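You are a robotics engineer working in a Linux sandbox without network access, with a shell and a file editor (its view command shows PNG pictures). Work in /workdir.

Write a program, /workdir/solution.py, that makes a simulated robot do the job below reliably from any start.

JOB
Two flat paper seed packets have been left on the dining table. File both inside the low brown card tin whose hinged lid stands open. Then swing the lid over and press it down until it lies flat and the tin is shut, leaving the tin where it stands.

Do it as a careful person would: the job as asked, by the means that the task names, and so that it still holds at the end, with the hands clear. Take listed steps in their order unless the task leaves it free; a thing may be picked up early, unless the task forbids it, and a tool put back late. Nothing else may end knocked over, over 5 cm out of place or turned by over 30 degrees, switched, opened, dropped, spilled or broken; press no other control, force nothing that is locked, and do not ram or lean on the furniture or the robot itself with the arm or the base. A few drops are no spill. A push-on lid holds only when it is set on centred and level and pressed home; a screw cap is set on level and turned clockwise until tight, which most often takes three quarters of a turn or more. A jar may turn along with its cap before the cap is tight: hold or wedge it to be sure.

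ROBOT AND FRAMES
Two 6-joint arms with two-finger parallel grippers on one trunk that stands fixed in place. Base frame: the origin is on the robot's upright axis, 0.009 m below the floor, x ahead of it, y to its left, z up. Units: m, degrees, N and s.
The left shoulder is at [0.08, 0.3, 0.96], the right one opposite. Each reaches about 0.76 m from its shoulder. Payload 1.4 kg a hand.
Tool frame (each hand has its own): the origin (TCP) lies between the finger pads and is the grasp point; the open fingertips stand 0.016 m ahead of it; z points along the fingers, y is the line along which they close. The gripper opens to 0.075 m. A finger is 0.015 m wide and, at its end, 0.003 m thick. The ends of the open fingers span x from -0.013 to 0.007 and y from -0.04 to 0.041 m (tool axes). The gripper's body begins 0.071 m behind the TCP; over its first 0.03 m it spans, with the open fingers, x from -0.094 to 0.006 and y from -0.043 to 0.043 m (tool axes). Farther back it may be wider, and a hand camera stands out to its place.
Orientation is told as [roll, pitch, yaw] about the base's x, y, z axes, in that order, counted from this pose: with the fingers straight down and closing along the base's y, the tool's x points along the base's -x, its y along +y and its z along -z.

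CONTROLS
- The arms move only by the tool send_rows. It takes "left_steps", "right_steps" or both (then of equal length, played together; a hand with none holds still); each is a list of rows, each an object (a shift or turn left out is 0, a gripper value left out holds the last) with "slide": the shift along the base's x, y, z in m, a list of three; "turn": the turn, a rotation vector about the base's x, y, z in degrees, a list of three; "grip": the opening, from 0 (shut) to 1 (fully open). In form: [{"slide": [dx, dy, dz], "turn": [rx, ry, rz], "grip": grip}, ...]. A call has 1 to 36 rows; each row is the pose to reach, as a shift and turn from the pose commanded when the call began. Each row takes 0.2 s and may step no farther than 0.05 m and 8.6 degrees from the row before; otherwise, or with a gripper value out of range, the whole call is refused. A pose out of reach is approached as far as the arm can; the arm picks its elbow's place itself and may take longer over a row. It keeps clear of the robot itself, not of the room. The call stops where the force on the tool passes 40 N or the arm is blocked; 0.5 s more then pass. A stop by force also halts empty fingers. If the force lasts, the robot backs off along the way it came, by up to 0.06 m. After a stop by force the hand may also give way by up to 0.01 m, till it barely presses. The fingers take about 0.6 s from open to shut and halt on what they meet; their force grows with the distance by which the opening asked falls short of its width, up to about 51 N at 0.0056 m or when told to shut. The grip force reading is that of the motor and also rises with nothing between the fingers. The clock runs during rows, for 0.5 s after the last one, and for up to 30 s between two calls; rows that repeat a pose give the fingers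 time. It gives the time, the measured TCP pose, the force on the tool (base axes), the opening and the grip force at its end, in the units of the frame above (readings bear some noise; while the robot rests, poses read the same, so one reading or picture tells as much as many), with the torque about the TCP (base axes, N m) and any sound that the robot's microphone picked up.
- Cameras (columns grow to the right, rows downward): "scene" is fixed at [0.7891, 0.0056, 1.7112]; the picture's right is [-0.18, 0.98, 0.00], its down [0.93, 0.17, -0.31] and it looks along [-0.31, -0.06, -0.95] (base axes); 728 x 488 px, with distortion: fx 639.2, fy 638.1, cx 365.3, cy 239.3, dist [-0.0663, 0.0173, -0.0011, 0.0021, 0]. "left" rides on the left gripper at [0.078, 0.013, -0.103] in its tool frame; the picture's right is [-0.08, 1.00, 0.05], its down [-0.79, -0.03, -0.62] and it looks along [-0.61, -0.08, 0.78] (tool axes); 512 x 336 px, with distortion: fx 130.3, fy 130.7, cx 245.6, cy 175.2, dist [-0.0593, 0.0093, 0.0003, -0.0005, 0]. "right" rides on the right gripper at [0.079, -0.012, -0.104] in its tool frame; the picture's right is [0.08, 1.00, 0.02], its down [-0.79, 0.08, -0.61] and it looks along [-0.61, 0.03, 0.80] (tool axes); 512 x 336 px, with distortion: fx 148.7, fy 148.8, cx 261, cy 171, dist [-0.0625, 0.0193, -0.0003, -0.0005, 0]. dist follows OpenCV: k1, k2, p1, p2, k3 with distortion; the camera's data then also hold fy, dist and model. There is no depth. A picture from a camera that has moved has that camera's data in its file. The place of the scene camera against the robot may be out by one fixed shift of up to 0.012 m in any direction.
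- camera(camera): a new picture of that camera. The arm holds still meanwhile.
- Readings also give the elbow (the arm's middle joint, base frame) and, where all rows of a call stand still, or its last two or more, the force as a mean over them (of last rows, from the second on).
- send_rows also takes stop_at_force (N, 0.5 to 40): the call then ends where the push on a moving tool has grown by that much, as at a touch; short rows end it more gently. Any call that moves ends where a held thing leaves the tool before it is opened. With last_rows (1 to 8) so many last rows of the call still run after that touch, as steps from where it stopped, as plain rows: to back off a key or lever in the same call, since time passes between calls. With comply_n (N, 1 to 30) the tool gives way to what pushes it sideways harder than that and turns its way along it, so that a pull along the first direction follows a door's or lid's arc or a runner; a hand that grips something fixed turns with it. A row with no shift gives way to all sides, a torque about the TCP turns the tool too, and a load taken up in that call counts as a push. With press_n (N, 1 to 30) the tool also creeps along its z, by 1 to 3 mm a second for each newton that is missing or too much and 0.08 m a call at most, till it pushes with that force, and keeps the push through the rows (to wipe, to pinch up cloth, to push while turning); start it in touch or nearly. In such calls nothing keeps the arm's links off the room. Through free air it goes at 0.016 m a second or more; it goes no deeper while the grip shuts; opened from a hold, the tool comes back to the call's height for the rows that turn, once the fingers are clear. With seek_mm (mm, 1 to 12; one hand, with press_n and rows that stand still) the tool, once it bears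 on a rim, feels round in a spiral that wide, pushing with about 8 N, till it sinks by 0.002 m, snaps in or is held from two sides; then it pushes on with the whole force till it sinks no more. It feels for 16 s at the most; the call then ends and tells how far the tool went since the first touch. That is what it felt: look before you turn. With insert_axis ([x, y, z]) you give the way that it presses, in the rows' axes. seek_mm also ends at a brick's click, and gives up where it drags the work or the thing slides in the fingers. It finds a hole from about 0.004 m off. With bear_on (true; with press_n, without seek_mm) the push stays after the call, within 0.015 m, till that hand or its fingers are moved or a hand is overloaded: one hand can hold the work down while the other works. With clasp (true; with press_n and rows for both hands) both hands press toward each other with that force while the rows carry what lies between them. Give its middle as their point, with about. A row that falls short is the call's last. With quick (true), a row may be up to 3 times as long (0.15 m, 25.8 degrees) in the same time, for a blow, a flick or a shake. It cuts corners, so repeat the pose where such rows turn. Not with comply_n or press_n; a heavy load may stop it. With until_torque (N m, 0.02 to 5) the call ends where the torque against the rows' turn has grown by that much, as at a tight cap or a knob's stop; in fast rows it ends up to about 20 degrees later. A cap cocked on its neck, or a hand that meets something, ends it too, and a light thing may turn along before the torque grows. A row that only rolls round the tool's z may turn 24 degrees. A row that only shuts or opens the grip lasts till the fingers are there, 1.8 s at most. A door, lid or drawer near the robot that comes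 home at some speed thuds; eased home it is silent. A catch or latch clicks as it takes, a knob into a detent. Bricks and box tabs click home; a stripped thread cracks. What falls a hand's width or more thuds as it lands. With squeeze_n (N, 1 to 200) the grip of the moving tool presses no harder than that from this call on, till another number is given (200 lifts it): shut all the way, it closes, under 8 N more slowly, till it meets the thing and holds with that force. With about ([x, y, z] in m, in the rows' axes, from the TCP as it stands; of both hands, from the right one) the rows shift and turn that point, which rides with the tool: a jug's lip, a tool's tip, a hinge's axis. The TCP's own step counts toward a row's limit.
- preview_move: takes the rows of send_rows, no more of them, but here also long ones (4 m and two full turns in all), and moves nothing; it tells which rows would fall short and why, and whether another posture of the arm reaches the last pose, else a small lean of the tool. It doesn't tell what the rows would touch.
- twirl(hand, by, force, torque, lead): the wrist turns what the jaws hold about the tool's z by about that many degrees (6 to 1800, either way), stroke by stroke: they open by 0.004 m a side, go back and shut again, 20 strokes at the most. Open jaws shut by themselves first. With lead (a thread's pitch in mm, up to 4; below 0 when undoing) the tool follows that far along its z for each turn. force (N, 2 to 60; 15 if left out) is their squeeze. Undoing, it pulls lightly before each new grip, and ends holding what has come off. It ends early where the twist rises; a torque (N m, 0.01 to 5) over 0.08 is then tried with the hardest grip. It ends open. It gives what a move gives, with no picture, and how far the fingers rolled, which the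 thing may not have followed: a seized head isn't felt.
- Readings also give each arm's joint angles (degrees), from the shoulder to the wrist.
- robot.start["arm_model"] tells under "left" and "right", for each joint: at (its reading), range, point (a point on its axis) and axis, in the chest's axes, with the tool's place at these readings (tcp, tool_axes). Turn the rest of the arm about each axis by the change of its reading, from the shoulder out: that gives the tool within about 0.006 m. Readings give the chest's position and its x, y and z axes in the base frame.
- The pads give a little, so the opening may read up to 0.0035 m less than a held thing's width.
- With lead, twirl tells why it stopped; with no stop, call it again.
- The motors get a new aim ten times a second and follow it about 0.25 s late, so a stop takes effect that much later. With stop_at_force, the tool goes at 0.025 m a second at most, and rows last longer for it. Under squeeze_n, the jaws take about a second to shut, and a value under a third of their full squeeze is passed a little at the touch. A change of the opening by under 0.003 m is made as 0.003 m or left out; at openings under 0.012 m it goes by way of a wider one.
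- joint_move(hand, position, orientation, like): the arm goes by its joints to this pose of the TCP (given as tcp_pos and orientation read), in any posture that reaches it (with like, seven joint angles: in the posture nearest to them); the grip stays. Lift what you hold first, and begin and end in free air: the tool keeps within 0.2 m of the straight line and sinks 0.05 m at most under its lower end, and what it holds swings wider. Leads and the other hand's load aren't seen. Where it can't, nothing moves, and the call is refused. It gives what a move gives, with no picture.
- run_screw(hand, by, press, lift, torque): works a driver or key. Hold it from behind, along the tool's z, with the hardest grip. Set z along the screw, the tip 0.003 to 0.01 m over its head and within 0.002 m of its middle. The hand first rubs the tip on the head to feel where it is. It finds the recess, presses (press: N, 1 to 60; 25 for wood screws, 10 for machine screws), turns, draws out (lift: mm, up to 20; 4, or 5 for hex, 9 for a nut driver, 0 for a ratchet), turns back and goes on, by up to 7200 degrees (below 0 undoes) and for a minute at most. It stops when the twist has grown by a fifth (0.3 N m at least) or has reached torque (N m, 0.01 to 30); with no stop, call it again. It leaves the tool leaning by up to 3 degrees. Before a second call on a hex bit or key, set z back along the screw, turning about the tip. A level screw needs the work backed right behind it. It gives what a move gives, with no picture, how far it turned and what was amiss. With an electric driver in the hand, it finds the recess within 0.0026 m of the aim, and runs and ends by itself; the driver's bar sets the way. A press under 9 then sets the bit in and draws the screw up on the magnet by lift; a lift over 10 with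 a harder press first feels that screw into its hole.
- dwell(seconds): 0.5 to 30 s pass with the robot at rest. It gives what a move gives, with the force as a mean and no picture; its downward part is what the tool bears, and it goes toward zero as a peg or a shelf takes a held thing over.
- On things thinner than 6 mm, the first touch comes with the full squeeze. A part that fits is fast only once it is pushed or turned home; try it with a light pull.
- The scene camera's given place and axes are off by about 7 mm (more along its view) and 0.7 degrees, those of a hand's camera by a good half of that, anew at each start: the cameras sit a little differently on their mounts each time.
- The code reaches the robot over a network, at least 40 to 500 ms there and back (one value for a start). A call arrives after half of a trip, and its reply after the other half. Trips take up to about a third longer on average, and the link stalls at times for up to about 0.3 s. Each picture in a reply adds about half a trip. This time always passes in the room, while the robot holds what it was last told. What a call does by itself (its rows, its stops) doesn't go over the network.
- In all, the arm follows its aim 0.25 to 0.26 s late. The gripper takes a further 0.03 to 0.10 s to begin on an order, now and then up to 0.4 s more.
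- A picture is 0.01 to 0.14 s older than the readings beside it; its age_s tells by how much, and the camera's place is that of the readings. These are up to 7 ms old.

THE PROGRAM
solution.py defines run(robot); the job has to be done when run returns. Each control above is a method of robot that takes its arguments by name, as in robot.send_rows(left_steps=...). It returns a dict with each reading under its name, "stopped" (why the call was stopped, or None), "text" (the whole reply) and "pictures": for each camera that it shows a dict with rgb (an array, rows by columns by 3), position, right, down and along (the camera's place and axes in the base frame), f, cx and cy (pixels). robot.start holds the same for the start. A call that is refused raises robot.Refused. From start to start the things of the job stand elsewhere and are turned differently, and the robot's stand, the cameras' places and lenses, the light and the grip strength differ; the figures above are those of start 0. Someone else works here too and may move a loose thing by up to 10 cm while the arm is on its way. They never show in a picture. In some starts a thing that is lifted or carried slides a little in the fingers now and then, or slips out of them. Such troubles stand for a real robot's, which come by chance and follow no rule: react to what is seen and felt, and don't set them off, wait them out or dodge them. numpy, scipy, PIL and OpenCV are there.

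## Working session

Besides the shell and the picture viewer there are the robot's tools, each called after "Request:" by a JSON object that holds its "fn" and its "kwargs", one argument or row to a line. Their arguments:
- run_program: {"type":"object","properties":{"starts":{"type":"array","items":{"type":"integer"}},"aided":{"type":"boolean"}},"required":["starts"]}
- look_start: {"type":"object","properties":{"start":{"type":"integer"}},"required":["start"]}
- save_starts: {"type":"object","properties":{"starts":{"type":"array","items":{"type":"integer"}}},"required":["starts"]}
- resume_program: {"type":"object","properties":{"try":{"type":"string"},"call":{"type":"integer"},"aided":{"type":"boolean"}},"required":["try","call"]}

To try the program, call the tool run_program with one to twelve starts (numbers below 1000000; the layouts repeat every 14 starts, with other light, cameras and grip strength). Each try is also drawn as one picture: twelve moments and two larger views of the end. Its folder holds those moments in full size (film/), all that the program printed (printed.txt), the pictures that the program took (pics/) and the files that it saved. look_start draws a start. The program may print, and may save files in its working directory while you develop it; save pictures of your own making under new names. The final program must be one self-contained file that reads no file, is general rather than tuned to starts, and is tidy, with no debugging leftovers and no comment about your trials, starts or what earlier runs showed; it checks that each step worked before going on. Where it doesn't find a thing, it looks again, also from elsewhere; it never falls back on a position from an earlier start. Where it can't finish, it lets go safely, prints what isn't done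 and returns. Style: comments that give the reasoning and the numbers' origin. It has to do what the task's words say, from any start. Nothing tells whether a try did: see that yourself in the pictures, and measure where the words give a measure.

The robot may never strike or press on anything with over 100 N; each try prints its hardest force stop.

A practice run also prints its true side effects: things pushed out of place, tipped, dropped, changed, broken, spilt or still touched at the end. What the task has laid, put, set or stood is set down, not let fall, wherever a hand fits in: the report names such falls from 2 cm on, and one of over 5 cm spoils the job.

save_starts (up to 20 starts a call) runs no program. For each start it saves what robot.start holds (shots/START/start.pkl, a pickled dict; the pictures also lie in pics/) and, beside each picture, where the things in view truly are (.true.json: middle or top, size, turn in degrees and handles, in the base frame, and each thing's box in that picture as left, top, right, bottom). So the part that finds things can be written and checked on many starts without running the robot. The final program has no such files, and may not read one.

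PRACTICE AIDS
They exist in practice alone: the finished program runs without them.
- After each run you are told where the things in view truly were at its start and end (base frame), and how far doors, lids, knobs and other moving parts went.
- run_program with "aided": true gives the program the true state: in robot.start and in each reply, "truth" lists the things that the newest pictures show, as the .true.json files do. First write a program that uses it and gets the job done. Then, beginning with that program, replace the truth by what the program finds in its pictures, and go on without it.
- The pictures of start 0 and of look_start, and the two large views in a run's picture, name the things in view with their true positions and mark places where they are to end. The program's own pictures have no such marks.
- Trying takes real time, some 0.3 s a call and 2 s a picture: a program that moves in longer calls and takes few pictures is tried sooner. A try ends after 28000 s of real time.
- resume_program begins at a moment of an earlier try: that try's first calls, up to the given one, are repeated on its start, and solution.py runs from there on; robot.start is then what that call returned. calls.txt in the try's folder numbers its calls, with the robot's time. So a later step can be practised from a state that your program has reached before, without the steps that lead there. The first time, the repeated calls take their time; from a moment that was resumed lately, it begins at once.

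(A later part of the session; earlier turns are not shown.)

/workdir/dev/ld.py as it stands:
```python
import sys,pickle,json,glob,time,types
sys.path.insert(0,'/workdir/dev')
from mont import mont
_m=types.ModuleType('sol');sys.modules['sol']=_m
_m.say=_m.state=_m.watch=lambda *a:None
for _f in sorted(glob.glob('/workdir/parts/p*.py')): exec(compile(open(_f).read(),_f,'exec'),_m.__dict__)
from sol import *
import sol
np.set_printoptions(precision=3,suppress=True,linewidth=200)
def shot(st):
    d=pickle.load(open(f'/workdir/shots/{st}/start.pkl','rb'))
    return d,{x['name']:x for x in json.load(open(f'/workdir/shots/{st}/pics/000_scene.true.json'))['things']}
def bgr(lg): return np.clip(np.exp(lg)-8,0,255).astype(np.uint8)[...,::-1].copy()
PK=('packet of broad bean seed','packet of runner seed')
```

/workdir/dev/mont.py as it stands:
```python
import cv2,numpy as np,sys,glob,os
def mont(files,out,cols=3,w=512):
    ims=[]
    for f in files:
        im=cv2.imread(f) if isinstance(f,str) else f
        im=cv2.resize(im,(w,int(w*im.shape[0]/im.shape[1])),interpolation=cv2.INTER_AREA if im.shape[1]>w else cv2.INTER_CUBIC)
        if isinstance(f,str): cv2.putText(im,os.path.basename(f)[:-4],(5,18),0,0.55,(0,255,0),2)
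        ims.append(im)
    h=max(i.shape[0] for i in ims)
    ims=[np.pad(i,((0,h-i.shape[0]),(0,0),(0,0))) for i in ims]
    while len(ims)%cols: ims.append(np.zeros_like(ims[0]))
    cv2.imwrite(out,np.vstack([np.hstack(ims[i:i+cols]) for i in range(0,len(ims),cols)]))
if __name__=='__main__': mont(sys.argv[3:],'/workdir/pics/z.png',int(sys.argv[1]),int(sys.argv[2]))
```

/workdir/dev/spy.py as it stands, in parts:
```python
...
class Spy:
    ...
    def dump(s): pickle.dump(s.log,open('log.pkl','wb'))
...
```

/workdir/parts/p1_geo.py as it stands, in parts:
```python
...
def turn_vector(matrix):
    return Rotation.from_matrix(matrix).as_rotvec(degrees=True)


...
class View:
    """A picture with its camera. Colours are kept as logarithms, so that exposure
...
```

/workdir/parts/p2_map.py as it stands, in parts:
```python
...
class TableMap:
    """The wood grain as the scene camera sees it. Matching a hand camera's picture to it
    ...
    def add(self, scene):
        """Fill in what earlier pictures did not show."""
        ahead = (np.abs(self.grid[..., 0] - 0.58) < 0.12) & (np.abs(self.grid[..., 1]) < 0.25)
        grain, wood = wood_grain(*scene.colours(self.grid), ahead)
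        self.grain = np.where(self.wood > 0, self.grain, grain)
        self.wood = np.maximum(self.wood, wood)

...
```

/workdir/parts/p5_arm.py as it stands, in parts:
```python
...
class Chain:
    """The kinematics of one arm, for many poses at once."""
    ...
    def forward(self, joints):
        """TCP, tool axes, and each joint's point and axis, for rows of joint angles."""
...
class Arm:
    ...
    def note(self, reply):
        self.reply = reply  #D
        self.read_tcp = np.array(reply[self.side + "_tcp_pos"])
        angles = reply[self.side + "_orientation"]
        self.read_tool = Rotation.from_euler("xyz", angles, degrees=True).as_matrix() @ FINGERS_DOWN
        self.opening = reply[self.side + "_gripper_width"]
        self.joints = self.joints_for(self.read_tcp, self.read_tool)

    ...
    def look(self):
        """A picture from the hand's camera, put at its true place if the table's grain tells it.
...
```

```bash
cd /workdir && for d in runs/*015*; do echo == $d; grep -v -e '  track' -e '  look' $d/out.txt | cut -c1-220 | head -70; done 2>/dev/null | head -230
```

```text
== runs/015_start1
3   tin 0.94 T[0.644 0.047 -90.3 0.160 100.0]
3 survey E[5.3 0.369 [-0.368 0.208]] filed 0 False [P[0.500 0.213 158 0.74] P[0.473 -0.087 281 0.74]]
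3 plan right cost 0.18 [-75.6 90.0 90.0 -1.7 -0.666 0.003 0.002 -0.000]
12 drag tip [62 -159 2] w30.1 0.000 F [4 3 -1]  rel [15 2 17] z [2 1 1 1 3]
14 drag tip [28 -163 1] w30.1 0.200 F [4 1 -1]  rel [13 1 16] z [2 1 1 2 3]
19 plan left cost 1.70 [-0.157 -86.2 20.8 -1.1 0.086]
28 gripped tip [-5 -161 2] w2.0 10.0 F [0 1 3]  rel [40 -19 15] z [4 12 1 1 8]
30 lifted tip [80 -160 99] w2.0 9.8 F [-1 -1 -3]  rel [25 -38 17] z [82 109 92 45 63] exp [28 0 14] [92 111 87 106]
30 plan left cost 1.33 [-58.7 35.1 46.9 -0.000 -0.005]
38 down tip [281 -31 48] w2.0 9.5 F [6 -2 -2]  rel [35 -18 20] z [32 23 31 44 7] exp [28 0 14] [47 74 -1 26]
42 out tip [268 -5 131] w25.1 0.000 F [0 -1 -2]  rel [75 -93 91] z [7 6 8 5 11]
43 empty tip [268 -5 132] w0.0 0.000 F [2 -1 -2]  rel [76 -94 92] z [7 6 8 5 11]
46   tin 0.92 T[0.644 0.047 -90.0 0.160 101.5]
46   changed 1158
46 survey  filed 1 False [P[0.500 0.213 158 0.74]]
46 plan left cost 0.14 [-86.5 90.0 90.0 -0.986 -0.316 -0.033 -0.004 0.000]
55 drag tip [60 162 2] w30.0 0.200 F [4 -1 -2]  rel [15 -4 16] z [2 1 1 3 2]
57 drag tip [24 163 2] w30.0 0.100 F [4 -1 -1]  rel [18 -3 16] z [2 1 0 3 2]
62 plan right cost 3.62 [0.161 84.4 16.5 1.4 0.079]
71 gripped tip [-6 168 2] w2.0 11.7 F [0 -1 2]  rel [32 7 19] z [4 1 9 7 2]
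73 lifted tip [72 168 100] w2.0 11.6 F [-2 -2 -2]  rel [19 27 23] z [83 95 106 62 48] exp [25 0 14] [94 109 93 108]
73 plan right cost 3.21 [8.6 35.0 -52.5 -0.010 -0.037]
80 down tip [258 5 46] w2.0 11.8 F [2 0 2]  rel [28 5 19] z [33 68 22 7 47] exp [25 0 14] [3 31 43 72]
84 out tip [229 1 123] w24.9 0.100 F [0 -1 -3]  rel [68 67 93] z [8 8 6 7 8]
85 empty tip [229 1 125] w0.0 0.100 F [0 -1 -2]  rel [69 69 94] z [8 8 6 7 8]
88   tin 0.92 T[0.644 0.048 -90.1 0.160 101.7]
88   changed 778
88 survey  filed 2 False []
89 plan right cost 0.05 [50.3 20.5 44.8 0.092 0.000 0.000]
96 swung tip [277 9 127] w0.0 39.3 F [-1 0 -3]  lid 16.9 [0.650 0.044 0.769] 0
99   tin 0.96 T[0.644 0.046 -90.0 0.161 19.5]
99 survey  filed 2 False []
99 plan left cost 0.60 [-24.6 51.0 -8.3]
106 HEARD click
106 press 4 tip [283 28 59] w0.0 38.5 F [-4 2 7] click lid 0.000 [0.648 0.025 0.769] 0
111   tin 0.63 T[0.644 0.036 -92.1 0.164 -4.8]
111 survey  filed 2 False []
== runs/015_start10
3   tin 0.92 T[0.528 -0.102 -10.6 0.152 90.3]
3 survey E[-5.5 0.308 [-0.328 0.336]] filed 0 False [P[0.496 -0.344 259 0.78] P[0.489 0.090 26 0.75]]
3 plan left cost 0.19 [61.8 90.0 90.0 -2.0 0.306 -0.005 0.004 0.000]
12 drag tip [57 223 2] w30.4 0.000 F [4 -1 -1]  rel [17 3 18] z [2 2 1 1 4]
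14 drag tip [23 227 2] w30.4 0.000 F [4 0 0]  rel [15 4 18] z [1 2 -2 -2 4]
19 plan right cost 0.03 [93.6 63.2 160.4 0.259]
21 plan right cost 1.82 [0.220 93.2 33.0 -7.9 0.096]
30 gripped tip [-4 232 2] w2.0 8.5 F [0 -2 0]  rel [31 12 4] z [7 1 0 19 15]
32 lifted tip [89 226 97] w2.0 8.2 F [-1 1 -3]  rel [20 28 8] z [87 90 115 75 49] exp [23 0 6] [119 90 110 81]
32 plan right cost 1.24 [3.9 35.0 -47.5 -0.014 0.003]
39 down tip [237 -46 39] w2.0 7.8 F [-2 -3 1]  rel [31 0 11] z [31 66 28 6 37] exp [23 0 6] [72 41 29 -1]
43 out tip [211 -47 123] w25.0 0.000 F [-1 -1 -3]  rel [89 61 82] z [6 6 6 8 5]
44 empty tip [210 -47 124] w0.0 0.000 F [2 0 -1]  rel [90 61 83] z [6 6 6 8 5]
47   tin 0.89 T[0.528 -0.102 -10.7 0.151 90.6]
47   changed 1139
47 survey  filed 1 False [P[0.496 -0.344 259 0.78]]
47 plan right cost 0.30 [5.2 90.0 90.0 -0.331 0.467 0.014 -0.007 0.000]
51 SETBACK the packet is no longer where it was
53   tin 0.89 T[0.528 -0.102 -10.7 0.151 90.7]
53 survey  filed 1 False [P[0.547 -0.420 258 0.78]]
53 plan right cost 0.37 [93.8 90.0 90.0 -1.0 0.835 -0.043 0.025 -0.000]
63 drag tip [54 -260 3] w30.2 0.300 F [3 0 0]  rel [24 -3 15] z [2 3 4 1 3]
65 drag tip [34 -255 3] w30.2 0.100 F [6 1 0]  rel [26 -9 15] z [1 3 -1 1 3]
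67 drag tip [32 -253 3] w30.2 0.100 F [-3 0 3]  rel [22 -11 15] z [1 2 -2 0 4]
72 plan left cost 2.13 [-0.260 -93.7 30.0 -8.6 0.098]
81 gripped tip [-6 -267 1] w2.0 10.6 F [-1 1 2]  rel [21 7 10] z [4 9 12 1 4]
83 lifted tip [93 -265 95] w2.0 10.1 F [-3 4 0]  rel [15 -8 17] z [83 74 106 82 51] exp [21 0 10] [107 80 112 86]
83 plan left cost 1.11 [-34.9 55.8 59.6 -0.016 0.014]
83 SETBACK a pose is out of reach
84 plan left cost 2.13 [-0.260 -93.7 30.0 -8.6 0.098]
93   tin 0.89 T[0.528 -0.102 -10.7 0.151 90.7]
93 survey  filed 1 False [P[0.339 -0.273 207 0.74]]
93 plan right cost 0.06 [68.6 90.0 90.0 -1.2 0.776 0.002 -0.003 0.000]
102 drag tip [58 -224 4] w29.4 0.100 F [-2 0 4]  rel [16 1 15] z [2 1 4 1 4]
104 drag tip [27 -224 4] w29.4 0.000 F [3 2 -1]  rel [15 1 15] z [2 2 2 4 4]
106 drag tip [25 -224 4] w29.4 0.000 F [3 1 0]  rel [16 1 16] z [1 4 -1 -1 5]
111 plan left cost 2.94 [-0.226 -93.5 30.7 -10.1 0.093]
120 gripped tip [-4 -233 0] w1.6 58.0 F [0 0 4]  rel [21 9 8] z [5 13 15 0 3]
122 lifted tip [87 -229 98] w2.0 7.9 F [-6 8 0]  rel [15 -10 16] z [84 68 112 88 74] exp [25 0 9] [106 79 118 91]
122 plan left cost 2.20 [-23.9 35.0 49.1 -0.014 -0.002]
129 down tip [235 -60 44] w2.0 8.3 F [1 0 1]  rel [20 -2 2] z [37 7 24 63 47] exp [25 0 9] [32 2 74 44]
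133 out tip [209 -51 126] w25.0 0.000 F [0 1 -3]  rel [54 -68 93] z [7 7 9 6 8]
134 empty tip [209 -52 128] w0.2 0.100 F [2 -3 -2]  rel [57 -69 94] z [7 7 9 7 7]
137   tin 0.88 T[0.528 -0.102 -10.7 0.151 90.7]
137   changed 230
137 survey  filed 2 False []
138 plan right cost 0.05 [80.5 15.0 60.2 0.086 -0.000 0.622]
145 swung tip [209 -51 124] w0.0 42.5 F [-1 1 -2]  lid 18.2 [0.520 -0.089 0.782] 0
148   tin 0.99 T[0.528 -0.102 -10.9 0.154 21.2]
148 survey  filed 2 False []
148 plan right cost 0.00 [25.9 80.1 23.8]
155 HEARD click
155 press 4 tip [187 -47 56] w0.0 44.3 F [-2 -2 8] click lid -0.000 [0.520 -0.089 0.782] 0
160   tin 0.91 T[0.527 -0.102 -10.8 0.156 6.4]
160 survey  filed 2 False []
== runs/015_start12
3   tin 0.96 T[0.576 -0.065 71.5 0.156 104.3]
3 survey E[-6.4 0.328 [-0.320 0.336]] filed 0 False [P[0.516 -0.257 50 0.81] P[0.441 0.082 171 0.76]]
3 plan left cost 0.17 [-101.8 90.0 90.0 0.759 -0.634 -0.017 0.052 0.000]
12 drag tip [54 246 2] w30.5 0.100 F [3 -1 0]  rel [7 11 16] z [3 2 3 2 2]
14 drag tip [25 256 3] w30.5 0.000 F [5 -1 0]  rel [7 11 17] z [2 -2 -2 2 2]
19 plan right cost 1.72 [0.253 90.1 23.5 -4.1 0.092]
28 gripped tip [-5 257 2] w2.0 10.5 F [0 0 0]  rel [33 15 15] z [5 2 12 8 2]
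30 lifted tip [87 255 100] w2.0 10.6 F [0 0 -2]  rel [22 33 18] z [85 94 111 65 70] exp [23 0 11] [86 107 94 115]
30 plan right cost 1.07 [82.5 35.0 -48.0 -0.014 -0.000]
39 down tip [251 8 42] w2.0 10.5 F [0 0 -1]  rel [30 5 14] z [34 38 65 26 14] exp [23 0 11] [-2 27 44 72]
43 out tip [248 -23 125] w25.0 0.200 F [0 0 -1]  rel [79 68 90] z [8 6 6 8 10]
44 empty tip [249 -23 127] w0.0 0.100 F [3 0 -2]  rel [79 71 91] z [8 6 6 8 10]
47   tin 0.95 T[0.576 -0.065 71.6 0.156 104.6]
47   changed 779
47 survey  filed 1 False [P[0.516 -0.257 50 0.81]]
47 plan right cost 0.26 [99.8 90.0 90.0 -1.4 0.464 0.054 0.019 0.000]
57 drag tip [59 -274 2] w30.4 0.000 F [4 1 0]  rel [8 2 16] z [3 2 2 5 5]
59 drag tip [22 -278 3] w30.4 0.000 F [2 -1 0]  rel [8 1 17] z [2 2 3 2 5]
61 drag tip [17 -279 3] w30.4 0.100 F [3 0 0]  rel [8 -1 17] z [2 2 1 0 4]
65 plan right cost 2.09 [-0.280 -83.9 18.8 3.4 0.043]
73 gripped tip [-5 -283 4] w1.8 24.8 F [-1 0 0]  rel [32 4 20] z [5 8 10 3 3]
75 lifted tip [37 -284 102] w1.7 24.6 F [0 1 -2]  rel [19 -15 20] z [85 64 108 94 49] exp [26 0 15] [94 111 97 114]
75 plan right cost 1.22 [60.9 44.0 54.6 -0.015 -0.024]
83 down tip [284 -2 51] w1.7 24.9 F [-5 0 1]  rel [26 -15 15] z [40 48 7 33 46] exp [26 0 15] [44 78 7 41]
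87 out tip [272 -26 125] w24.7 0.000 F [6 1 -2]  rel [51 -74 98] z [13 20 8 12 25]
88 empty tip [272 -26 128] w0.0 0.000 F [1 -1 -1]  rel [52 -76 100] z [13 20 8 12 25]
91   tin 0.94 T[0.576 -0.065 71.6 0.156 104.6]
91   changed 540
91 survey  filed 2 False []
92 plan left cost 0.05 [-65.3 26.6 -52.5 0.089 -0.000 0.000]
99 swung tip [248 -19 128] w0.0 44.1 F [-7 2 -2]  lid 16.2 [0.588 -0.063 0.778] 0
102   tin 0.96 T[0.575 -0.064 71.7 0.156 18.6]
102 survey  filed 2 False []
102 plan right cost 0.10 [24.0 65.8 2.9]
109 HEARD click
109 press 4 tip [242 -39 56] w0.0 0.400 F [-8 -3 6] click lid 0.700 [0.585 -0.060 0.778] 0
114   tin 0.94 T[0.571 -0.062 69.8 0.157 7.5]
114 survey  filed 2 False []
== runs/015_start2
3   tin 0.94 T[0.537 -0.017 -4.7 0.161 87.2]
3 survey E[1.3 0.297 [-0.392 0.400]] filed 0 False [P[0.409 -0.137 208 0.81] P[0.398 0.226 353 0.74]]
3 plan left cost 0.10 [15.8 90.0 90.0 -0.777 -0.489 0.002 -0.001 -0.000]
7 SETBACK the packet is no longer where it was
9   tin 0.94 T[0.537 -0.017 -4.7 0.161 87.2]
9 survey  filed 0 False [P[0.409 -0.137 208 0.81] P[0.384 0.299 352 0.75]]
9 plan left cost 0.09 [-173.4 90.0 90.0 0.546 -0.093 -0.006 -0.003 0.000]
18 drag tip [69 274 3] w30.4 0.200 F [4 1 0]  rel [14 4 15] z [2 3 1 1 2]
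20 drag tip [39 273 4] w30.1 0.000 F [4 0 0]  rel [13 4 15] z [2 3 3 2 3]
22 drag tip [26 272 4] w30.4 0.100 F [2 0 1]  rel [13 4 17] z [1 2 -2 -2 2]
27 plan right cost 1.75 [0.272 94.8 33.0 -10.0 0.094]
36 gripped tip [-8 277 -1] w2.1 9.4 F [-1 -3 2]  rel [41 41 0] z [4 3 -3 14 7]
38 lifted tip [88 276 95] w2.1 7.1 F [-4 -6 1]  rel [26 58 5] z [84 89 113 68 53] exp [29 0 10] [115 86 104 76]
38 plan right cost 0.97 [9.6 35.0 -49.2 -0.014 0.000]
45 down tip [249 -20 45] w2.1 6.5 F [0 -1 2]  rel [48 12 18] z [44 55 30 31 37] exp [29 0 10] [72 41 31 0]
49 out tip [221 -24 126] w24.8 0.000 F [2 -1 -3]  rel [107 88 91] z [7 8 7 11 5]
50 empty tip [221 -23 127] w0.0 0.100 F [1 1 -2]  rel [108 89 91] z [7 8 7 11 5]
53   tin 0.92 T[0.537 -0.017 -4.6 0.161 87.5]
53   changed 673
53 survey  filed 1 False [P[0.409 -0.137 208 0.81]]
53 plan right cost 0.13 [63.5 90.0 90.0 -0.474 0.556 0.007 0.007 0.000]
62 drag tip [62 -201 6] w29.0 0.200 F [3 2 0]  rel [21 -3 14] z [3 2 1 1 5]
64 drag tip [26 -209 6] w29.0 0.000 F [4 2 2]  rel [19 -5 15] z [2 3 3 3 6]
66 drag tip [25 -209 6] w29.0 0.200 F [3 0 4]  rel [18 -7 15] z [2 3 3 3 7]
68 drag tip [25 -209 6] w29.0 0.000 F [4 0 3]  rel [19 -8 15] z [2 3 3 2 6]
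70 drag tip [18 -209 6] w29.0 0.500 F [4 1 1]  rel [18 -7 15] z [2 3 0 -1 6]
75 plan left cost 2.35 [-0.209 -93.6 33.0 -9.1 0.088]
84 gripped tip [-9 -213 -5] w2.1 7.8 F [0 2 2]  rel [23 8 8] z [3 9 -12 3 15]
86 lifted tip [82 -214 97] w2.1 7.6 F [-1 0 -2]  rel [18 -12 15] z [85 70 111 84 53] exp [24 0 12] [106 78 115 86]
86 plan left cost 1.08 [-21.6 55.5 62.3 -0.020 -0.032]
93 down tip [238 -75 34] w2.1 8.6 F [0 2 0]  rel [23 -1 8] z [31 6 35 58 19] exp [24 0 12] [45 1 63 20]
97 out tip [217 -68 121] w25.2 0.000 F [1 1 -2]  rel [38 -43 111] z [8 8 8 22 10]
98 empty tip [217 -68 124] w0.3 0.000 F [1 0 -2]  rel [39 -44 113] z [8 8 8 22 10]
98 SETBACK the packet came out again on the lower finger
99 plan left cost 2.35 [-0.209 -93.6 33.0 -9.1 0.088]
108   tin 0.89 T[0.536 -0.018 -4.5 0.162 87.7]
108 plan right cost 0.24 [56.0 46.7 144.3 0.292]
111 plan right cost -0.00 [112.9 68.3 180.0 0.268]
114 plan left cost 0.01 [-63.0 65.5 -165.3 0.244]
114 SETBACK a pose is out of reach
115   tin 0.88 T[0.536 -0.017 -4.5 0.162 86.2]
115 plan right cost 0.20 [56.4 49.0 145.3 0.300]
118 plan right cost -0.00 [-15.4 68.3 -180.0 0.282]
123 plan left cost 0.01 [-64.5 65.2 -167.5 0.225]
123 SETBACK a pose is out of reach
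124   tin 0.88 T[0.536 -0.017 -4.4 0.162 84.8]
124 plan right cost 0.20 [54.6 50.1 141.8 0.286]
127 plan right cost -0.00 [119.4 68.3 180.0 0.235]
130 plan left cost 0.01 [-64.3 65.3 -167.3 0.227]
130 SETBACK a pose is out of reach
131   tin 0.53 T[0.542 -0.010 -0.393 0.160 94.7]
131   tin 0.90 T[0.547 0.008 8.2 0.162 88.2]
131 survey  filed 1 False [P[0.472 -0.069 107 0.00]]
131 plan right cost 0.27 [32.6 81.0 92.0 -1.7 -0.228 -0.022 -0.018 -0.000]
137 SETBACK the packet is no longer where it was
140   tin 0.89 T[0.548 0.008 8.2 0.162 88.1]
140 survey  filed 1 False [P[0.474 -0.070 109 0.00]]
140 plan right cost 0.26 [32.7 83.6 91.4 -0.989 -0.990 -0.018 -0.014 0.000]
151 SETBACK the packet is no longer where it was
154   tin 0.90 T[0.551 0.010 8.6 0.162 88.1]
154 survey  filed 1 False [P[0.475 -0.062 107 0.00]]
154 plan right cost 0.28 [24.8 78.5 92.5 -1.1 -0.304 -0.002 -0.002 0.000]
165 SETBACK the packet is no longer where it was
168   tin 0.90 T[0.553 0.010 8.8 0.162 88.0]
168 survey  filed 1 False [P[0.474 -0.060 106 0.00]]
168 plan right cost 0.28 [23.9 76.8 92.9 -1.0 -0.750 -0.006 -0.005 0.000]
174 SETBACK the packet is no longer where it was
177   tin 0.90 T[0.554 0.010 9.5 0.162 88.1]
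177 survey  filed 1 False [P[0.474 -0.059 106 0.00]]
177 plan right cost 0.28 [20.1 78.4 92.5 -0.400 -0.666 -0.015 -0.012 0.000]
== runs/015_start3
3   tin 0.94 T[0.552 -0.166 -54.6 0.155 101.8]
3 survey E[-6.7 0.303 [-0.304 0.288]] filed 0 False [P[0.376 -0.159 63 0.78] P[0.584 0.144 349 0.73]]
3 plan right cost 0.15 [94.1 90.0 90.0 -0.759 0.417 -0.003 -0.002 0.000]
12 drag tip [66 -132 3] w30.4 0.000 F [3 2 1]  rel [16 -1 14] z [3 3 2 2 3]
14 drag tip [31 -142 3] w30.3 0.100 F [4 1 -1]  rel [13 -2 16] z [2 3 2 3 2]
16 drag tip [24 -142 3] w30.4 0.500 F [4 1 -1]  rel [13 -2 15] z [2 1 0 3 2]
21 plan left cost 2.01 [-0.144 -94.3 28.0 -12.7 0.081]
30 gripped tip [-5 -148 0] w1.9 9.6 F [0 2 3]  rel [32 1 9] z [6 17 0 2 12]
32 lifted tip [73 -146 97] w1.9 9.1 F [-1 0 -3]  rel [24 -21 13] z [84 114 92 47 67] exp [28 0 10] [92 116 75 99]
32 plan left cost 1.05 [-64.4 35.0 50.9 -0.013 -0.003]
39 down tip [264 -112 44] w1.9 9.3 F [9 -7 -3]  rel [34 -7 12] z [35 27 69 44 6] exp [28 0 10] [42 71 0 29]
43 out tip [247 -90 122] w25.0 0.200 F [-1 0 -3]  rel [78 -69 89] z [7 6 8 6 11]
44 empty tip [248 -90 125] w0.0 28.4 F [3 -4 -1]  rel [79 -71 91] z [7 6 8 6 11]
47   tin 0.91 T[0.551 -0.165 -54.5 0.155 102.6]
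47   changed 998
47 survey  filed 1 False [P[0.584 0.144 349 0.74]]
47 plan left cost 0.31 [-6.2 63.5 95.7 -1.4 -0.437 -0.029 0.008 -0.000]
57 drag tip [63 250 3] w29.8 0.100 F [1 -2 0]  rel [7 3 16] z [3 2 2 2 2]
59 drag tip [25 248 2] w29.8 0.100 F [3 0 0]  rel [6 5 15] z [3 2 4 4 2]
61 drag tip [16 245 3] w29.8 0.100 F [1 -1 -1]  rel [6 4 18] z [1 -2 -3 2 2]
66 plan right cost 1.60 [0.248 92.0 32.9 -5.7 0.100]
75 gripped tip [-7 250 -4] w1.9 8.1 F [-1 -1 2]  rel [33 13 6] z [4 -7 9 9 3]
77 lifted tip [93 249 95] w1.9 8.2 F [-1 0 -2]  rel [24 30 12] z [86 84 108 76 53] exp [23 0 11] [112 83 110 81]
77 plan right cost 0.80 [-34.1 62.3 -66.6 -0.014 -0.013]
84 down tip [271 -100 26] w1.9 8.4 F [-7 -4 1]  rel [25 0 11] z [28 49 45 7 9] exp [23 0 11] [54 7 47 0]
```

```bash
cd /workdir && grep -v -e '  track' runs/015_start7/out.txt | cut -c1-200 | head -90; grep '  look' runs/015_start2/out.txt | head -30
```

```text
3   tin 0.90 T[0.437 -0.032 22.6 0.166 92.9]
3 survey E[-41.3 0.253 [-0.048 0.656]] filed 0 False [P[0.405 -0.224 151 0.79] P[0.567 0.132 304 0.71]]
3 plan left cost 0.19 [-21.0 72.1 73.5 -0.951 -0.373 0.006 0.024 0.001]
12 SETBACK a pose is out of reach
15   tin 0.90 T[0.437 -0.032 22.6 0.166 92.9]
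15 survey  filed 0 False [P[0.405 -0.224 151 0.79] P[0.565 0.134 303 0.77]]
15 plan left cost 0.20 [-19.8 70.7 70.6 -1.1 -0.742 -0.006 -0.019 -0.000]
24 drag tip [57 550 1] w29.5 0.000 F [4 -1 2]  rel [9 -1 14] z [3 3 2 2 2]
26   look left True [31 32] True [0.343 -0.364 -0.203]
26 drag tip [23 558 0] w29.5 0.300 F [6 -1 0]  rel [7 -2 16] z [2 2 1 3 2]
31 plan right cost 1.19 [0.558 89.0 22.8 -0.454 0.061]
35   look right True [23 23] True [1.2 0.023 -1.5]
38 SETBACK a pose is out of reach
42   tin 0.90 T[0.437 -0.032 22.6 0.166 92.9]
42 survey  filed 0 False [P[0.405 -0.224 151 0.79] P[0.570 0.240 315 0.74]]
42 plan left cost 0.19 [-6.5 73.8 64.1 -0.967 -0.431 0.004 -0.010 0.006]
51 drag tip [57 599 0] w29.5 0.000 F [6 -1 2]  rel [15 1 12] z [2 1 2 2 2]
53   look left True [24 24] True [0.905 -0.435 0.157]
53 drag tip [30 608 1] w29.7 0.100 F [8 -1 0]  rel [14 -2 13] z [2 2 2 3 2]
55   look left True [24 24] True [-0.322 -0.075 0.123]
55 drag tip [26 610 2] w29.7 0.100 F [13 -1 -2]  rel [14 -3 14] z [2 1 1 2 2]
59 plan left cost 1.26 [0.608 40.8 22.1 -18.3 0.092]
63   look left False None True None
67 gripped tip [-8 609 1] w1.9 10.5 F [0 0 2]  rel [-12 3 34] z [6 1 3 18 10]
69 lifted tip [82 608 97] w1.9 10.6 F [-2 2 -2]  rel [-6 -18 29] z [85 68 91 114 69] exp [-13 0 31] [113 89 106 81]
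69 plan left cost 0.53 [-49.3 39.2 32.3 -0.014 0.002]
71   look left True [51 51] True [2.5 3.8 5.6]
74   look left False None True None
76 down tip [78 279 24] w1.9 11.1 F [0 0 2]  rel [-11 -3 33] z [25 8 47 45 7] exp [-13 0 31] [52 5 48 1]
80 out tip [48 284 105] w25.0 0.000 F [0 1 -3]  rel [43 -41 108] z [7 6 6 6 5]
81 empty tip [49 283 107] w0.0 0.100 F [1 -1 -2]  rel [46 -42 108] z [7 6 6 6 5]
84   tin 0.88 T[0.437 -0.032 22.4 0.166 93.1]
84   changed 1033
84 survey  filed 1 False [P[0.405 -0.224 151 0.79]]
84 plan right cost 0.36 [34.7 89.9 84.9 -1.4 0.877 0.004 -0.025 -0.073]
93   look right True [72 74] True [2.1 -4.7 -1.9]
93 drag tip [67 163 1] w29.5 0.000 F [-2 -3 3]  rel [10 -6 18] z [2 3 1 1 2]
95 drag tip [22 169 1] w29.5 0.100 F [2 2 -1]  rel [7 -6 18] z [2 4 -1 0 2]
100 plan left cost 2.26 [0.167 -42.9 15.5 0.891 0.074]
104   look left False None True None
108 gripped tip [-15 165 -4] w1.9 12.4 F [-2 4 2]  rel [-18 -10 36] z [2 3 3 -2 2]
110 lifted tip [68 164 105] w1.9 12.2 F [0 1 -3]  rel [-11 18 34] z [86 60 111 103 50] exp [-19 0 37] [96 87 111 101]
110 plan left cost 0.84 [-13.4 55.1 -41.4 -0.000 -0.002]
113   new red 417
113 SETBACK the tin is no longer where it was
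114 plan left cost 2.26 [0.167 -42.9 15.5 0.891 0.074]
122   tin 0.33 T[0.439 -0.028 19.9 0.162 121.3]
122   tin 0.91 T[0.465 0.010 -3.0 0.166 92.7]
122 survey  filed 1 False [P[0.346 -0.076 143 0.76]]
122 plan left cost 0.07 [14.8 90.0 90.0 -1.6 0.585 -0.007 -0.004 -0.000]
131 drag tip [58 144 1] w30.1 0.200 F [6 -6 1]  rel [7 8 19] z [3 5 2 5 3]
133 drag tip [29 140 1] w30.1 0.000 F [3 -5 1]  rel [3 4 20] z [2 3 4 3 4]
135 drag tip [15 138 1] w30.1 0.200 F [2 -2 0]  rel [3 3 22] z [-1 4 -11 -11 4]
139 plan left cost 1.76 [0.138 -51.9 29.4 -14.7 0.099]
143   look left False None True None
147 gripped tip [-9 135 0] w1.6 27.7 F [0 1 2]  rel [-13 -4 37] z [3 8 9 3 4]
149 lifted tip [90 133 97] w1.6 27.3 F [-3 2 0]  rel [-5 17 38] z [80 74 107 78 44] exp [-10 0 23] [107 79 115 88]
149 plan left cost 0.46 [-39.0 47.2 -41.5 0.002 -0.000]
154   look left False None True None
156 down tip [88 292 23] w1.6 27.2 F [1 -2 2]  rel [-9 -5 38] z [19 36 38 8 8] exp [-10 0 23] [48 2 50 4]
160 out tip [65 293 109] w24.8 0.000 F [-3 1 -2]  rel [35 60 101] z [7 6 6 6 6]
161 empty tip [65 293 110] w0.0 0.100 F [0 -1 -2]  rel [35 60 102] z [7 6 6 6 6]
164   tin 0.90 T[0.465 0.010 -3.1 0.166 93.0]
164   changed 681
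164 survey  filed 1 False [P[0.472 -0.115 180 0.00]]
164 plan right cost 0.30 [63.3 56.1 94.1 -1.5 0.149 0.003 -0.036 0.317]
166 SETBACK the packet is no longer where it was
168   tin 0.90 T[0.465 0.010 -3.1 0.166 93.0]
168 survey  filed 1 False [P[0.469 -0.117 169 0.00]]
168 plan right cost 0.28 [62.7 58.5 96.3 -1.5 0.430 -0.045 -0.007 0.105]
170 SETBACK the packet is no longer where it was
172   tin 0.90 T[0.465 0.010 -3.1 0.166 93.0]
172 survey  filed 1 False [P[0.469 -0.117 169 0.00]]
172 plan right cost 0.28 [62.6 58.3 95.4 -1.6 0.695 -0.027 -0.028 0.448]
174 SETBACK the packet is no longer where it was
176   tin 0.90 T[0.465 0.010 -3.1 0.166 93.0]
176 survey  filed 1 False [P[0.469 -0.117 169 0.00]]
176 plan right cost 0.28 [62.7 58.4 96.4 -0.270 0.095 -0.046 -0.006 0.060]
178 SETBACK the packet is no longer where it was
180   tin 0.90 T[0.465 0.010 -3.1 0.166 93.0]
180 survey  filed 1 False [P[0.469 -0.118 169 0.00]]
180 plan right cost 0.28 [62.9 58.7 96.3 -1.7 0.531 -0.046 -0.006 0.060]
186 SETBACK the packet is no longer where it was
189   tin 0.90 T[0.465 0.010 -3.1 0.166 93.0]
189 survey  filed 1 False [P[0.469 -0.118 169 0.00]]
189 plan right cost 0.28 [62.9 58.7 95.1 -0.339 0.138 0.008 -0.038 0.292]
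191 SETBACK the packet is no longer where it was
193   tin 0.90 T[0.465 0.010 -3.1 0.166 93.0]
193 survey  filed 1 False [P[0.473 -0.115 180 0.00]]
193 plan right cost 0.31 [64.3 55.8 94.9 -0.245 0.946 -0.001 -0.036 0.381]
40   look right False [10 14] True None
43   look right False [11 12] True None
80   look left True [35 35] True [-2.4 0.643 -0.676]
126   look right True [39 39] True [-15.8 24.5 2.9]
212   look right True [382 388] True [-5.2 1.0 13.5]
```

```bash
cd /workdir/dev && cat > t_sh.py <<'EOF'
from ld import *
# replay the looks of a run: shift and twist
class FL:
    def view(s,c): return s.v
for r in sys.argv[1:]:
    L=pickle.load(open(f'/workdir/runs/{r}/log.pkl','rb'));M=TableMap(View(L[0][2]['pictures']['scene']));fl=FL()
    A={s:Arm(fl,L[0][2],s,M) for s in ('left','right')};print('==',r);last=None
    for i,(n,k,o) in enumerate(L[:140]):
        if n=='send_rows':
            for a in A.values(): a.note(o)
            last=o
        if n=='camera' and k['camera']=='scene' and min(last['left_tcp_pos'][2],last['right_tcp_pos'][2])>1: M.add(View(o['pictures']['scene']))
        if n=='camera' and k['camera']!='scene':
            a=A[k['camera']];fl.v=View(o['pictures'][k['camera']]);big=np.abs(a.joints-a.located_at).max()>40;a.look()
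            if big or a.located_at is not a.joints: print(i,a.side[0],a.located_at is a.joints,M.dbg,(a.shift*1000).round(),turn_vector(a.twist).round(1),(turn_vector(a.twist)@a.read_tool).round(1),a.joints.round())
EOF
python t_sh.py 015_start2 015_start7 015_start1
```

```text
== 015_start2
5 l True (227, 230) [-6. -3. -2.] [ 1.  -1.4 -2.4] [-0.6 -1.6  2.4] [ 9. 35. 93. 51. 90. 24.]
30 r True (84, 87) [  8. -28. -35.] [-5.8  7.1 -3.6] [-5.1 -0.2  8.4] [  57.   54.   75.    0.   58. -104.]
40 r False None [  7. -23. -38.] [-6.2  7.2 -2.8] [-2.7  9.2 -2.3] [ 42.  31.  95.  -7. 113. -31.]
43 r True (12, 13) [-16.   5. -36.] [-6.1  7.4 -1.7] [-3.6  8.6 -2.6] [ 41.  39. 101. -21. 113. -31.]
45 r False None [-16.   5. -36.] [-6.1  7.4 -1.7] [-3.6  8.6 -2.6] [ 44.  43. 102. -24. 115. -30.]
49 r False None [-16.   5. -36.] [-6.1  7.4 -1.7] [-3.5  8.6 -2.7] [ 46.  29. 104. -13. 117. -28.]
55 r True (212, 221) [ -8. -28.  -2.] [-3.5  4.4 -5.6] [-1.8  5.2  5.7] [ 32.  33.  87.  51.  88. -34.]
78 l True (116, 116) [ -2. -12.  -4.] [ 1.1 -3.2 -0.4] [0.8 1.5 2.9] [  51.   42.  100.  -13.   58. -103.]
88 l True (76, 78) [ -6. -11.   0.] [ 1.8 -2.  -1.8] [-1.5  0.4  2.9] [ 41.  66.  27.  57.  98. -45.]
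101 l True (140, 140) [ -3. -12.  -5.] [ 1.2 -3.3 -0.4] [1.  1.5 3. ] [  50.   41.  102.  -15.   55. -103.]
110 r True (79, 80) [ -7.  -4. -21.] [ 0.1 10.2 -3. ] [ 6.1 -1.7  8.5] [  8.  70.  37.  38.  55. 102.]
113 r True (249, 253) [  2. -22.  -7.] [-4.   6.3 -5.3] [ 5.6 -1.6  7. ] [28. 22. 99. 49. 73. 92.]
117 r True (78, 79) [ -3.  -7. -19.] [ 0.2 10.  -3.2] [ 5.9 -1.7  8.6] [  8.  64.  45.  36.  55. 102.]
121 r True (278, 280) [  6. -34.  -7.] [-3.   0.4 -4.7] [-5.   0.4  2.4] [  69.   21.  103.   48.  121. -101.]
126 r True (39, 39) [-22.  -1. -10.] [-0.1  6.5 -2.5] [ 3.9 -1.2  5.6] [ 11.  72.  28.  49.  59. 102.]
129 r True (184, 187) [  2. -22.  -6.] [-4.2  6.3 -5.1] [ 5.6 -0.7  7.3] [26. 34. 92. 51. 71. 84.]
133 r True (201, 204) [ -7. -26.  -7.] [-2.8  4.9 -5.6] [0.8 5.5 5.6] [30. 46. 71. 46. 88. -7.]
== 015_start7
5 l True (237, 237) [-15. -12.   6.] [ 0.5 -0.3  2.4] [-1.3 -0.1 -2.1] [19. 66. 37. 59. 89. -2.]
33 r True (105, 107) [-11. -18.  -9.] [-2.3  1.5 -0.4] [-2.7  0.6 -0.2] [ 47.  74.  49.  -9.  90. -89.]
61 l True (151, 155) [-19. -15.   4.] [-2.2 -0.   1.8] [-0.4  0.8 -2.7] [ 11.  47. 103. -38.  98. -69.]
63 l False None [-19. -15.   4.] [-2.2 -0.   1.8] [-0.3  0.8 -2.8] [  5.  39. 138. -64.  93. -73.]
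67 l False None [-19. -15.   4.] [-2.2 -0.   1.8] [-0.3  0.8 -2.8] [  5.  58. 120. -65.  94. -73.]
74 l False None [-16. -11.   6.] [-0.8  0.3  2.2] [-1.3  0.3 -2. ] [ 35.  34. 119. -22.  78. -44.]
76 l False None [-16. -11.   6.] [-0.8  0.3  2.2] [-1.3  0.3 -1.9] [ 37.  36. 124. -29.  79. -42.]
86 r True (269, 276) [-13. -13.   8.] [-1.2  0.6 -0.9] [0.6 1.2 0.9] [ 15.  37.  87.  54.  88. -20.]
102 l True (85, 85) [-11. -15.   6.] [0.8 1.7 1.6] [-0.9 -1.1 -2. ] [ 30.  44. 119. -45.  37.  68.]
104 l False None [-11. -15.   6.] [0.8 1.7 1.6] [-0.9 -1.1 -2. ] [ 19.  43. 145. -65.  28.  59.]
108 l False None [-11. -15.   6.] [0.8 1.7 1.6] [-0.9 -1.1 -2. ] [ 27.  64. 133. -77.  35.  68.]
112 l True (74, 74) [-12.  -9.   7.] [-0.2 -0.2  2.2] [-0.7 -1.  -1.8] [ 46.  33.  88.  26. 108.  67.]
116 l True (108, 111) [-11. -15.   6.] [0.8 1.6 1.6] [-0.9 -1.1 -2. ] [ 31.  44. 120. -48.  37.  70.]
124 l True (157, 161) [-10. -10.   5.] [ 1.2 -1.3  2. ] [-0.9 -1.6 -2. ] [45. 59. 52. 67. 91. 58.]
== 015_start1
5 r True (158, 162) [-7.  2.  4.] [-2.4  0.6  3.4] [ 1.2 -2.2 -3.4] [20. 46. 74. 59. 90. 95.]
12 r True (172, 173) [-4.  1.  5.] [-2.2  0.5  3.3] [ 2.1  0.9 -3.3] [22. 56. 73. 50. 88. 18.]
22 l True (151, 151) [  3.  13. -12.] [ 2.7  2.8 -0.5] [ 3.2 -1.2 -2. ] [  38.   43.  114.  -39.   51. -107.]
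33 l True (23, 23) [-4.  6. -7.] [ 2.   3.1 -0.8] [ 3.5  1.2 -0.9] [ 21.  51.  63.  13.  59. -69.]
36 l False None [-4.  6. -7.] [ 2.   3.1 -0.8] [ 3.5  1.1 -0.8] [ 20.  59.  66.   3.  59. -71.]
38 l False None [-4.  6. -7.] [ 2.   3.1 -0.8] [ 3.5  1.1 -0.8] [ 20.  58.  75.  -6.  59. -70.]
48 l True (249, 250) [-5.  8.  4.] [ 0.9  3.3 -0.3] [3.2 1.1 0.2] [ 17.  50.  66.  61.  89. -68.]
65 r True (124, 124) [ 0.  4. -4.] [-2.9 -2.1 -0.5] [-2.8  1.  -2.1] [  47.   53.  104.  -49.   53. -103.]
75 r True (70, 75) [-7.  5.  1.] [-4.7  0.5  1.7] [-0.2  1.9 -4.7] [ 39.  66.  36.  28. 112. -31.]
91 r True (56, 56) [ 2.  8. -4.] [-2.9  0.1 -0.6] [ 2.5  0.7 -1.6] [  7.  42.  92. -22.  50.  33.]
96 r False None [ 2.  8. -4.] [-2.9  0.1 -0.6] [ 2.5  0.8 -1.5] [ 23.  60.  65. -14.  62.  37.]
101 l True (86, 87) [-8.  9. -7.] [ 1.5  3.6 -0.5] [-0.1  3.9  0.3] [19. 57. 49. 32. 87.  5.]
```

```bash
cd /workdir/dev && cat > t_cal0.py <<'EOF'
from ld import *
class FL:
    def view(s,c): return s.v
def do(r):
    L=pickle.load(open(r,'rb'));M=TableMap(View(L[0][2]['pictures']['scene']));fl=FL()
    A={s:Arm(fl,L[0][2],s,M) for s in ('left','right')};last=None;D={'left':[],'right':[]}
    for i,(n,k,o) in enumerate(L[:165]):
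        if n=='send_rows':
            for a in A.values(): a.note(o)
            last=o
        if n=='camera' and k['camera']=='scene' and last and min(last['left_tcp_pos'][2],last['right_tcp_pos'][2])>1: M.add(View(o['pictures']['scene']))
        if n=='camera' and k['camera']!='scene':
            a=A[k['camera']];fl.v=View(o['pictures'][k['camera']]);big=np.abs(a.joints-a.located_at).max()>40;a.look()
            if a.located_at is a.joints: D[a.side].append((i,big,M.dbg[0],a.joints,a.read_tcp+a.shift,a.tool))
    return {k:v for k,v in L[0][2].items() if k!='pictures'},D
from multiprocessing import Pool
R=sorted(glob.glob('/workdir/runs/01[45]*/log.pkl'))
with Pool(2) as p: pickle.dump(dict(zip([r.split('/')[-2] for r in R],p.map(do,R))),open('/workdir/dev/cal.pkl','wb'))
EOF
time python t_cal0.py
cat > t_cal.py <<'EOF'
from ld import *
from scipy.optimize import least_squares
C=pickle.load(open('cal.pkl','rb'))
for r,(st,D) in C.items():
    for s,d in D.items():
        d=[x for x in d if x[2]>=40]
        if len(d)<4: continue
        ch=Chain(st,s);q=np.array([x[3] for x in d]);P=np.array([x[4] for x in d]);T=np.array([x[5] for x in d])
        def res(x):
            p,t=ch.forward(q+x[3:])[:2]
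            return np.hstack([(p+x[:3]-P)/0.002,turn_vector(t@T.swapaxes(1,2))/0.6])
        x0=least_squares(lambda x:res(np.r_[x,np.zeros(6)]).ravel(),np.zeros(3)).x;r0=res(np.r_[x0,np.zeros(6)])
        x=least_squares(lambda x:np.r_[res(x).ravel(),x[3:]/3],np.zeros(9)).x;r1=res(x)
        print(r,s[0],len(d),'raw %.0f mm %.1f'%(norm(r0[:,:3],axis=1).max()*2,norm(r0[:,3:],axis=1).max()*.6),'fit rms %.1f max %.0f mm %.1f'%(np.sqrt((r1[:,:3]**2).sum(1).mean())*2,norm(r1[:,:3],axis=1).max()*2,norm(r1[:,3:],axis=1).max()*.6),(x[:3]*1000).round(),x[3:].round(1))
EOF
python t_cal.py
```

```text
014_start0 l 13 raw 5 mm 3.6 fit rms 1.8 max 3 mm 0.3 [-9. -6. -8.] [-0.5 -0.4  0.3  1.1 -1.  -3.5]
014_start0 r 14 raw 14 mm 4.2 fit rms 3.1 max 5 mm 1.6 [-16. -19.  -2.] [ 1.   1.  -0.2 -3.1 -0.4 -0.3]
014_start4 l 6 raw 2 mm 1.9 fit rms 1.1 max 2 mm 0.3 [ 9. 11. -5.] [ 0.1  0.2  0.3  0.5 -1.4 -0.5]
014_start4 r 18 raw 3 mm 1.5 fit rms 1.7 max 3 mm 0.7 [-4.  2. -6.] [-0.2  1.  -1.4  0.2  0.1  0.9]
014_start7 l 22 raw 7 mm 3.0 fit rms 4.0 max 7 mm 0.9 [-14. -13.  12.] [-0.   0.6  1.2 -1.9  1.6  2. ]
014_start7 r 14 raw 4 mm 2.6 fit rms 1.8 max 3 mm 1.0 [ -5. -12.   7.] [ 0.4 -0.  -0.1  1.3  1.4  1.1]
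014_start9 l 4 raw 5 mm 3.4 fit rms 1.0 max 1 mm 0.5 [-12. -11.   7.] [-0.9  1.2 -1.8  1.7 -0.2  2.2]
014_start9 r 20 raw 6 mm 2.4 fit rms 2.1 max 5 mm 1.1 [-5. -9.  9.] [ 0.7 -0.7  1.5 -2.3  0.2  2. ]
015_start1 l 11 raw 13 mm 4.1 fit rms 2.9 max 5 mm 0.6 [10.  8.  2.] [ 0.5  0.1 -0.3  4.  -0.1  0. ]
015_start1 r 12 raw 9 mm 5.2 fit rms 2.3 max 4 mm 0.9 [4. 4. 5.] [ 1.   0.1  0.1  1.9  2.  -2.7]
015_start10 l 12 raw 7 mm 4.9 fit rms 2.6 max 4 mm 1.2 [ -0. -15.  -5.] [ 0.8  0.2  0.3 -1.9  3.4 -1.7]
015_start10 r 22 raw 12 mm 2.6 fit rms 2.8 max 6 mm 1.1 [ 13. -17.  -5.] [-0.1  0.3  0.1  1.5 -0.6  0.5]
015_start12 l 6 raw 4 mm 2.5 fit rms 1.3 max 2 mm 0.3 [-2. -3. -2.] [ 0.  -0.1  1.1  1.4 -0.  -0.6]
015_start12 r 15 raw 14 mm 3.3 fit rms 2.6 max 5 mm 1.2 [-5. -6. -5.] [-0.   0.5 -0.5  2.5 -0.3  0.4]
015_start2 l 16 raw 8 mm 3.5 fit rms 2.6 max 5 mm 1.2 [-13.  -9.  -1.] [-0.1  1.  -1.3 -0.4  1.2 -2.7]
015_start2 r 28 raw 33 mm 10.6 fit rms 5.0 max 16 mm 1.4 [ 15. -18.  -4.] [ 0.8  0.7 -0.4  5.5  1.3  5.9]
015_start3 l 11 raw 5 mm 2.6 fit rms 1.9 max 3 mm 0.8 [-1. -2. -8.] [ 0.6  0.2 -0.1  0.8  1.9  1. ]
015_start3 r 18 raw 14 mm 4.3 fit rms 2.2 max 4 mm 1.1 [ 6. -5. -9.] [ 0.2 -0.1  0.   2.6  0.7  1.8]
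015_start4 l 13 raw 8 mm 2.5 fit rms 3.0 max 4 mm 0.9 [ 8. 10. -8.] [ 0.2  0.7 -1.2  2.1 -1.2 -0.5]
015_start4 r 19 raw 3 mm 1.6 fit rms 1.5 max 3 mm 0.8 [-3.  2. -9.] [-0.3  0.6 -1.4  0.5  0.   0.9]
015_start7 l 31 raw 7 mm 2.9 fit rms 3.2 max 6 mm 1.0 [-12. -15.   2.] [ 0.2 -1.2  1.3 -0.   1.5  2.2]
015_start7 r 7 raw 14 mm 2.8 fit rms 3.5 max 5 mm 1.4 [ -4. -11.  24.] [ 0.3  1.9  1.4 -1.7  1.2  0.9]
real	1m3.833s
user	1m31.050s
sys	0m4.939s
```

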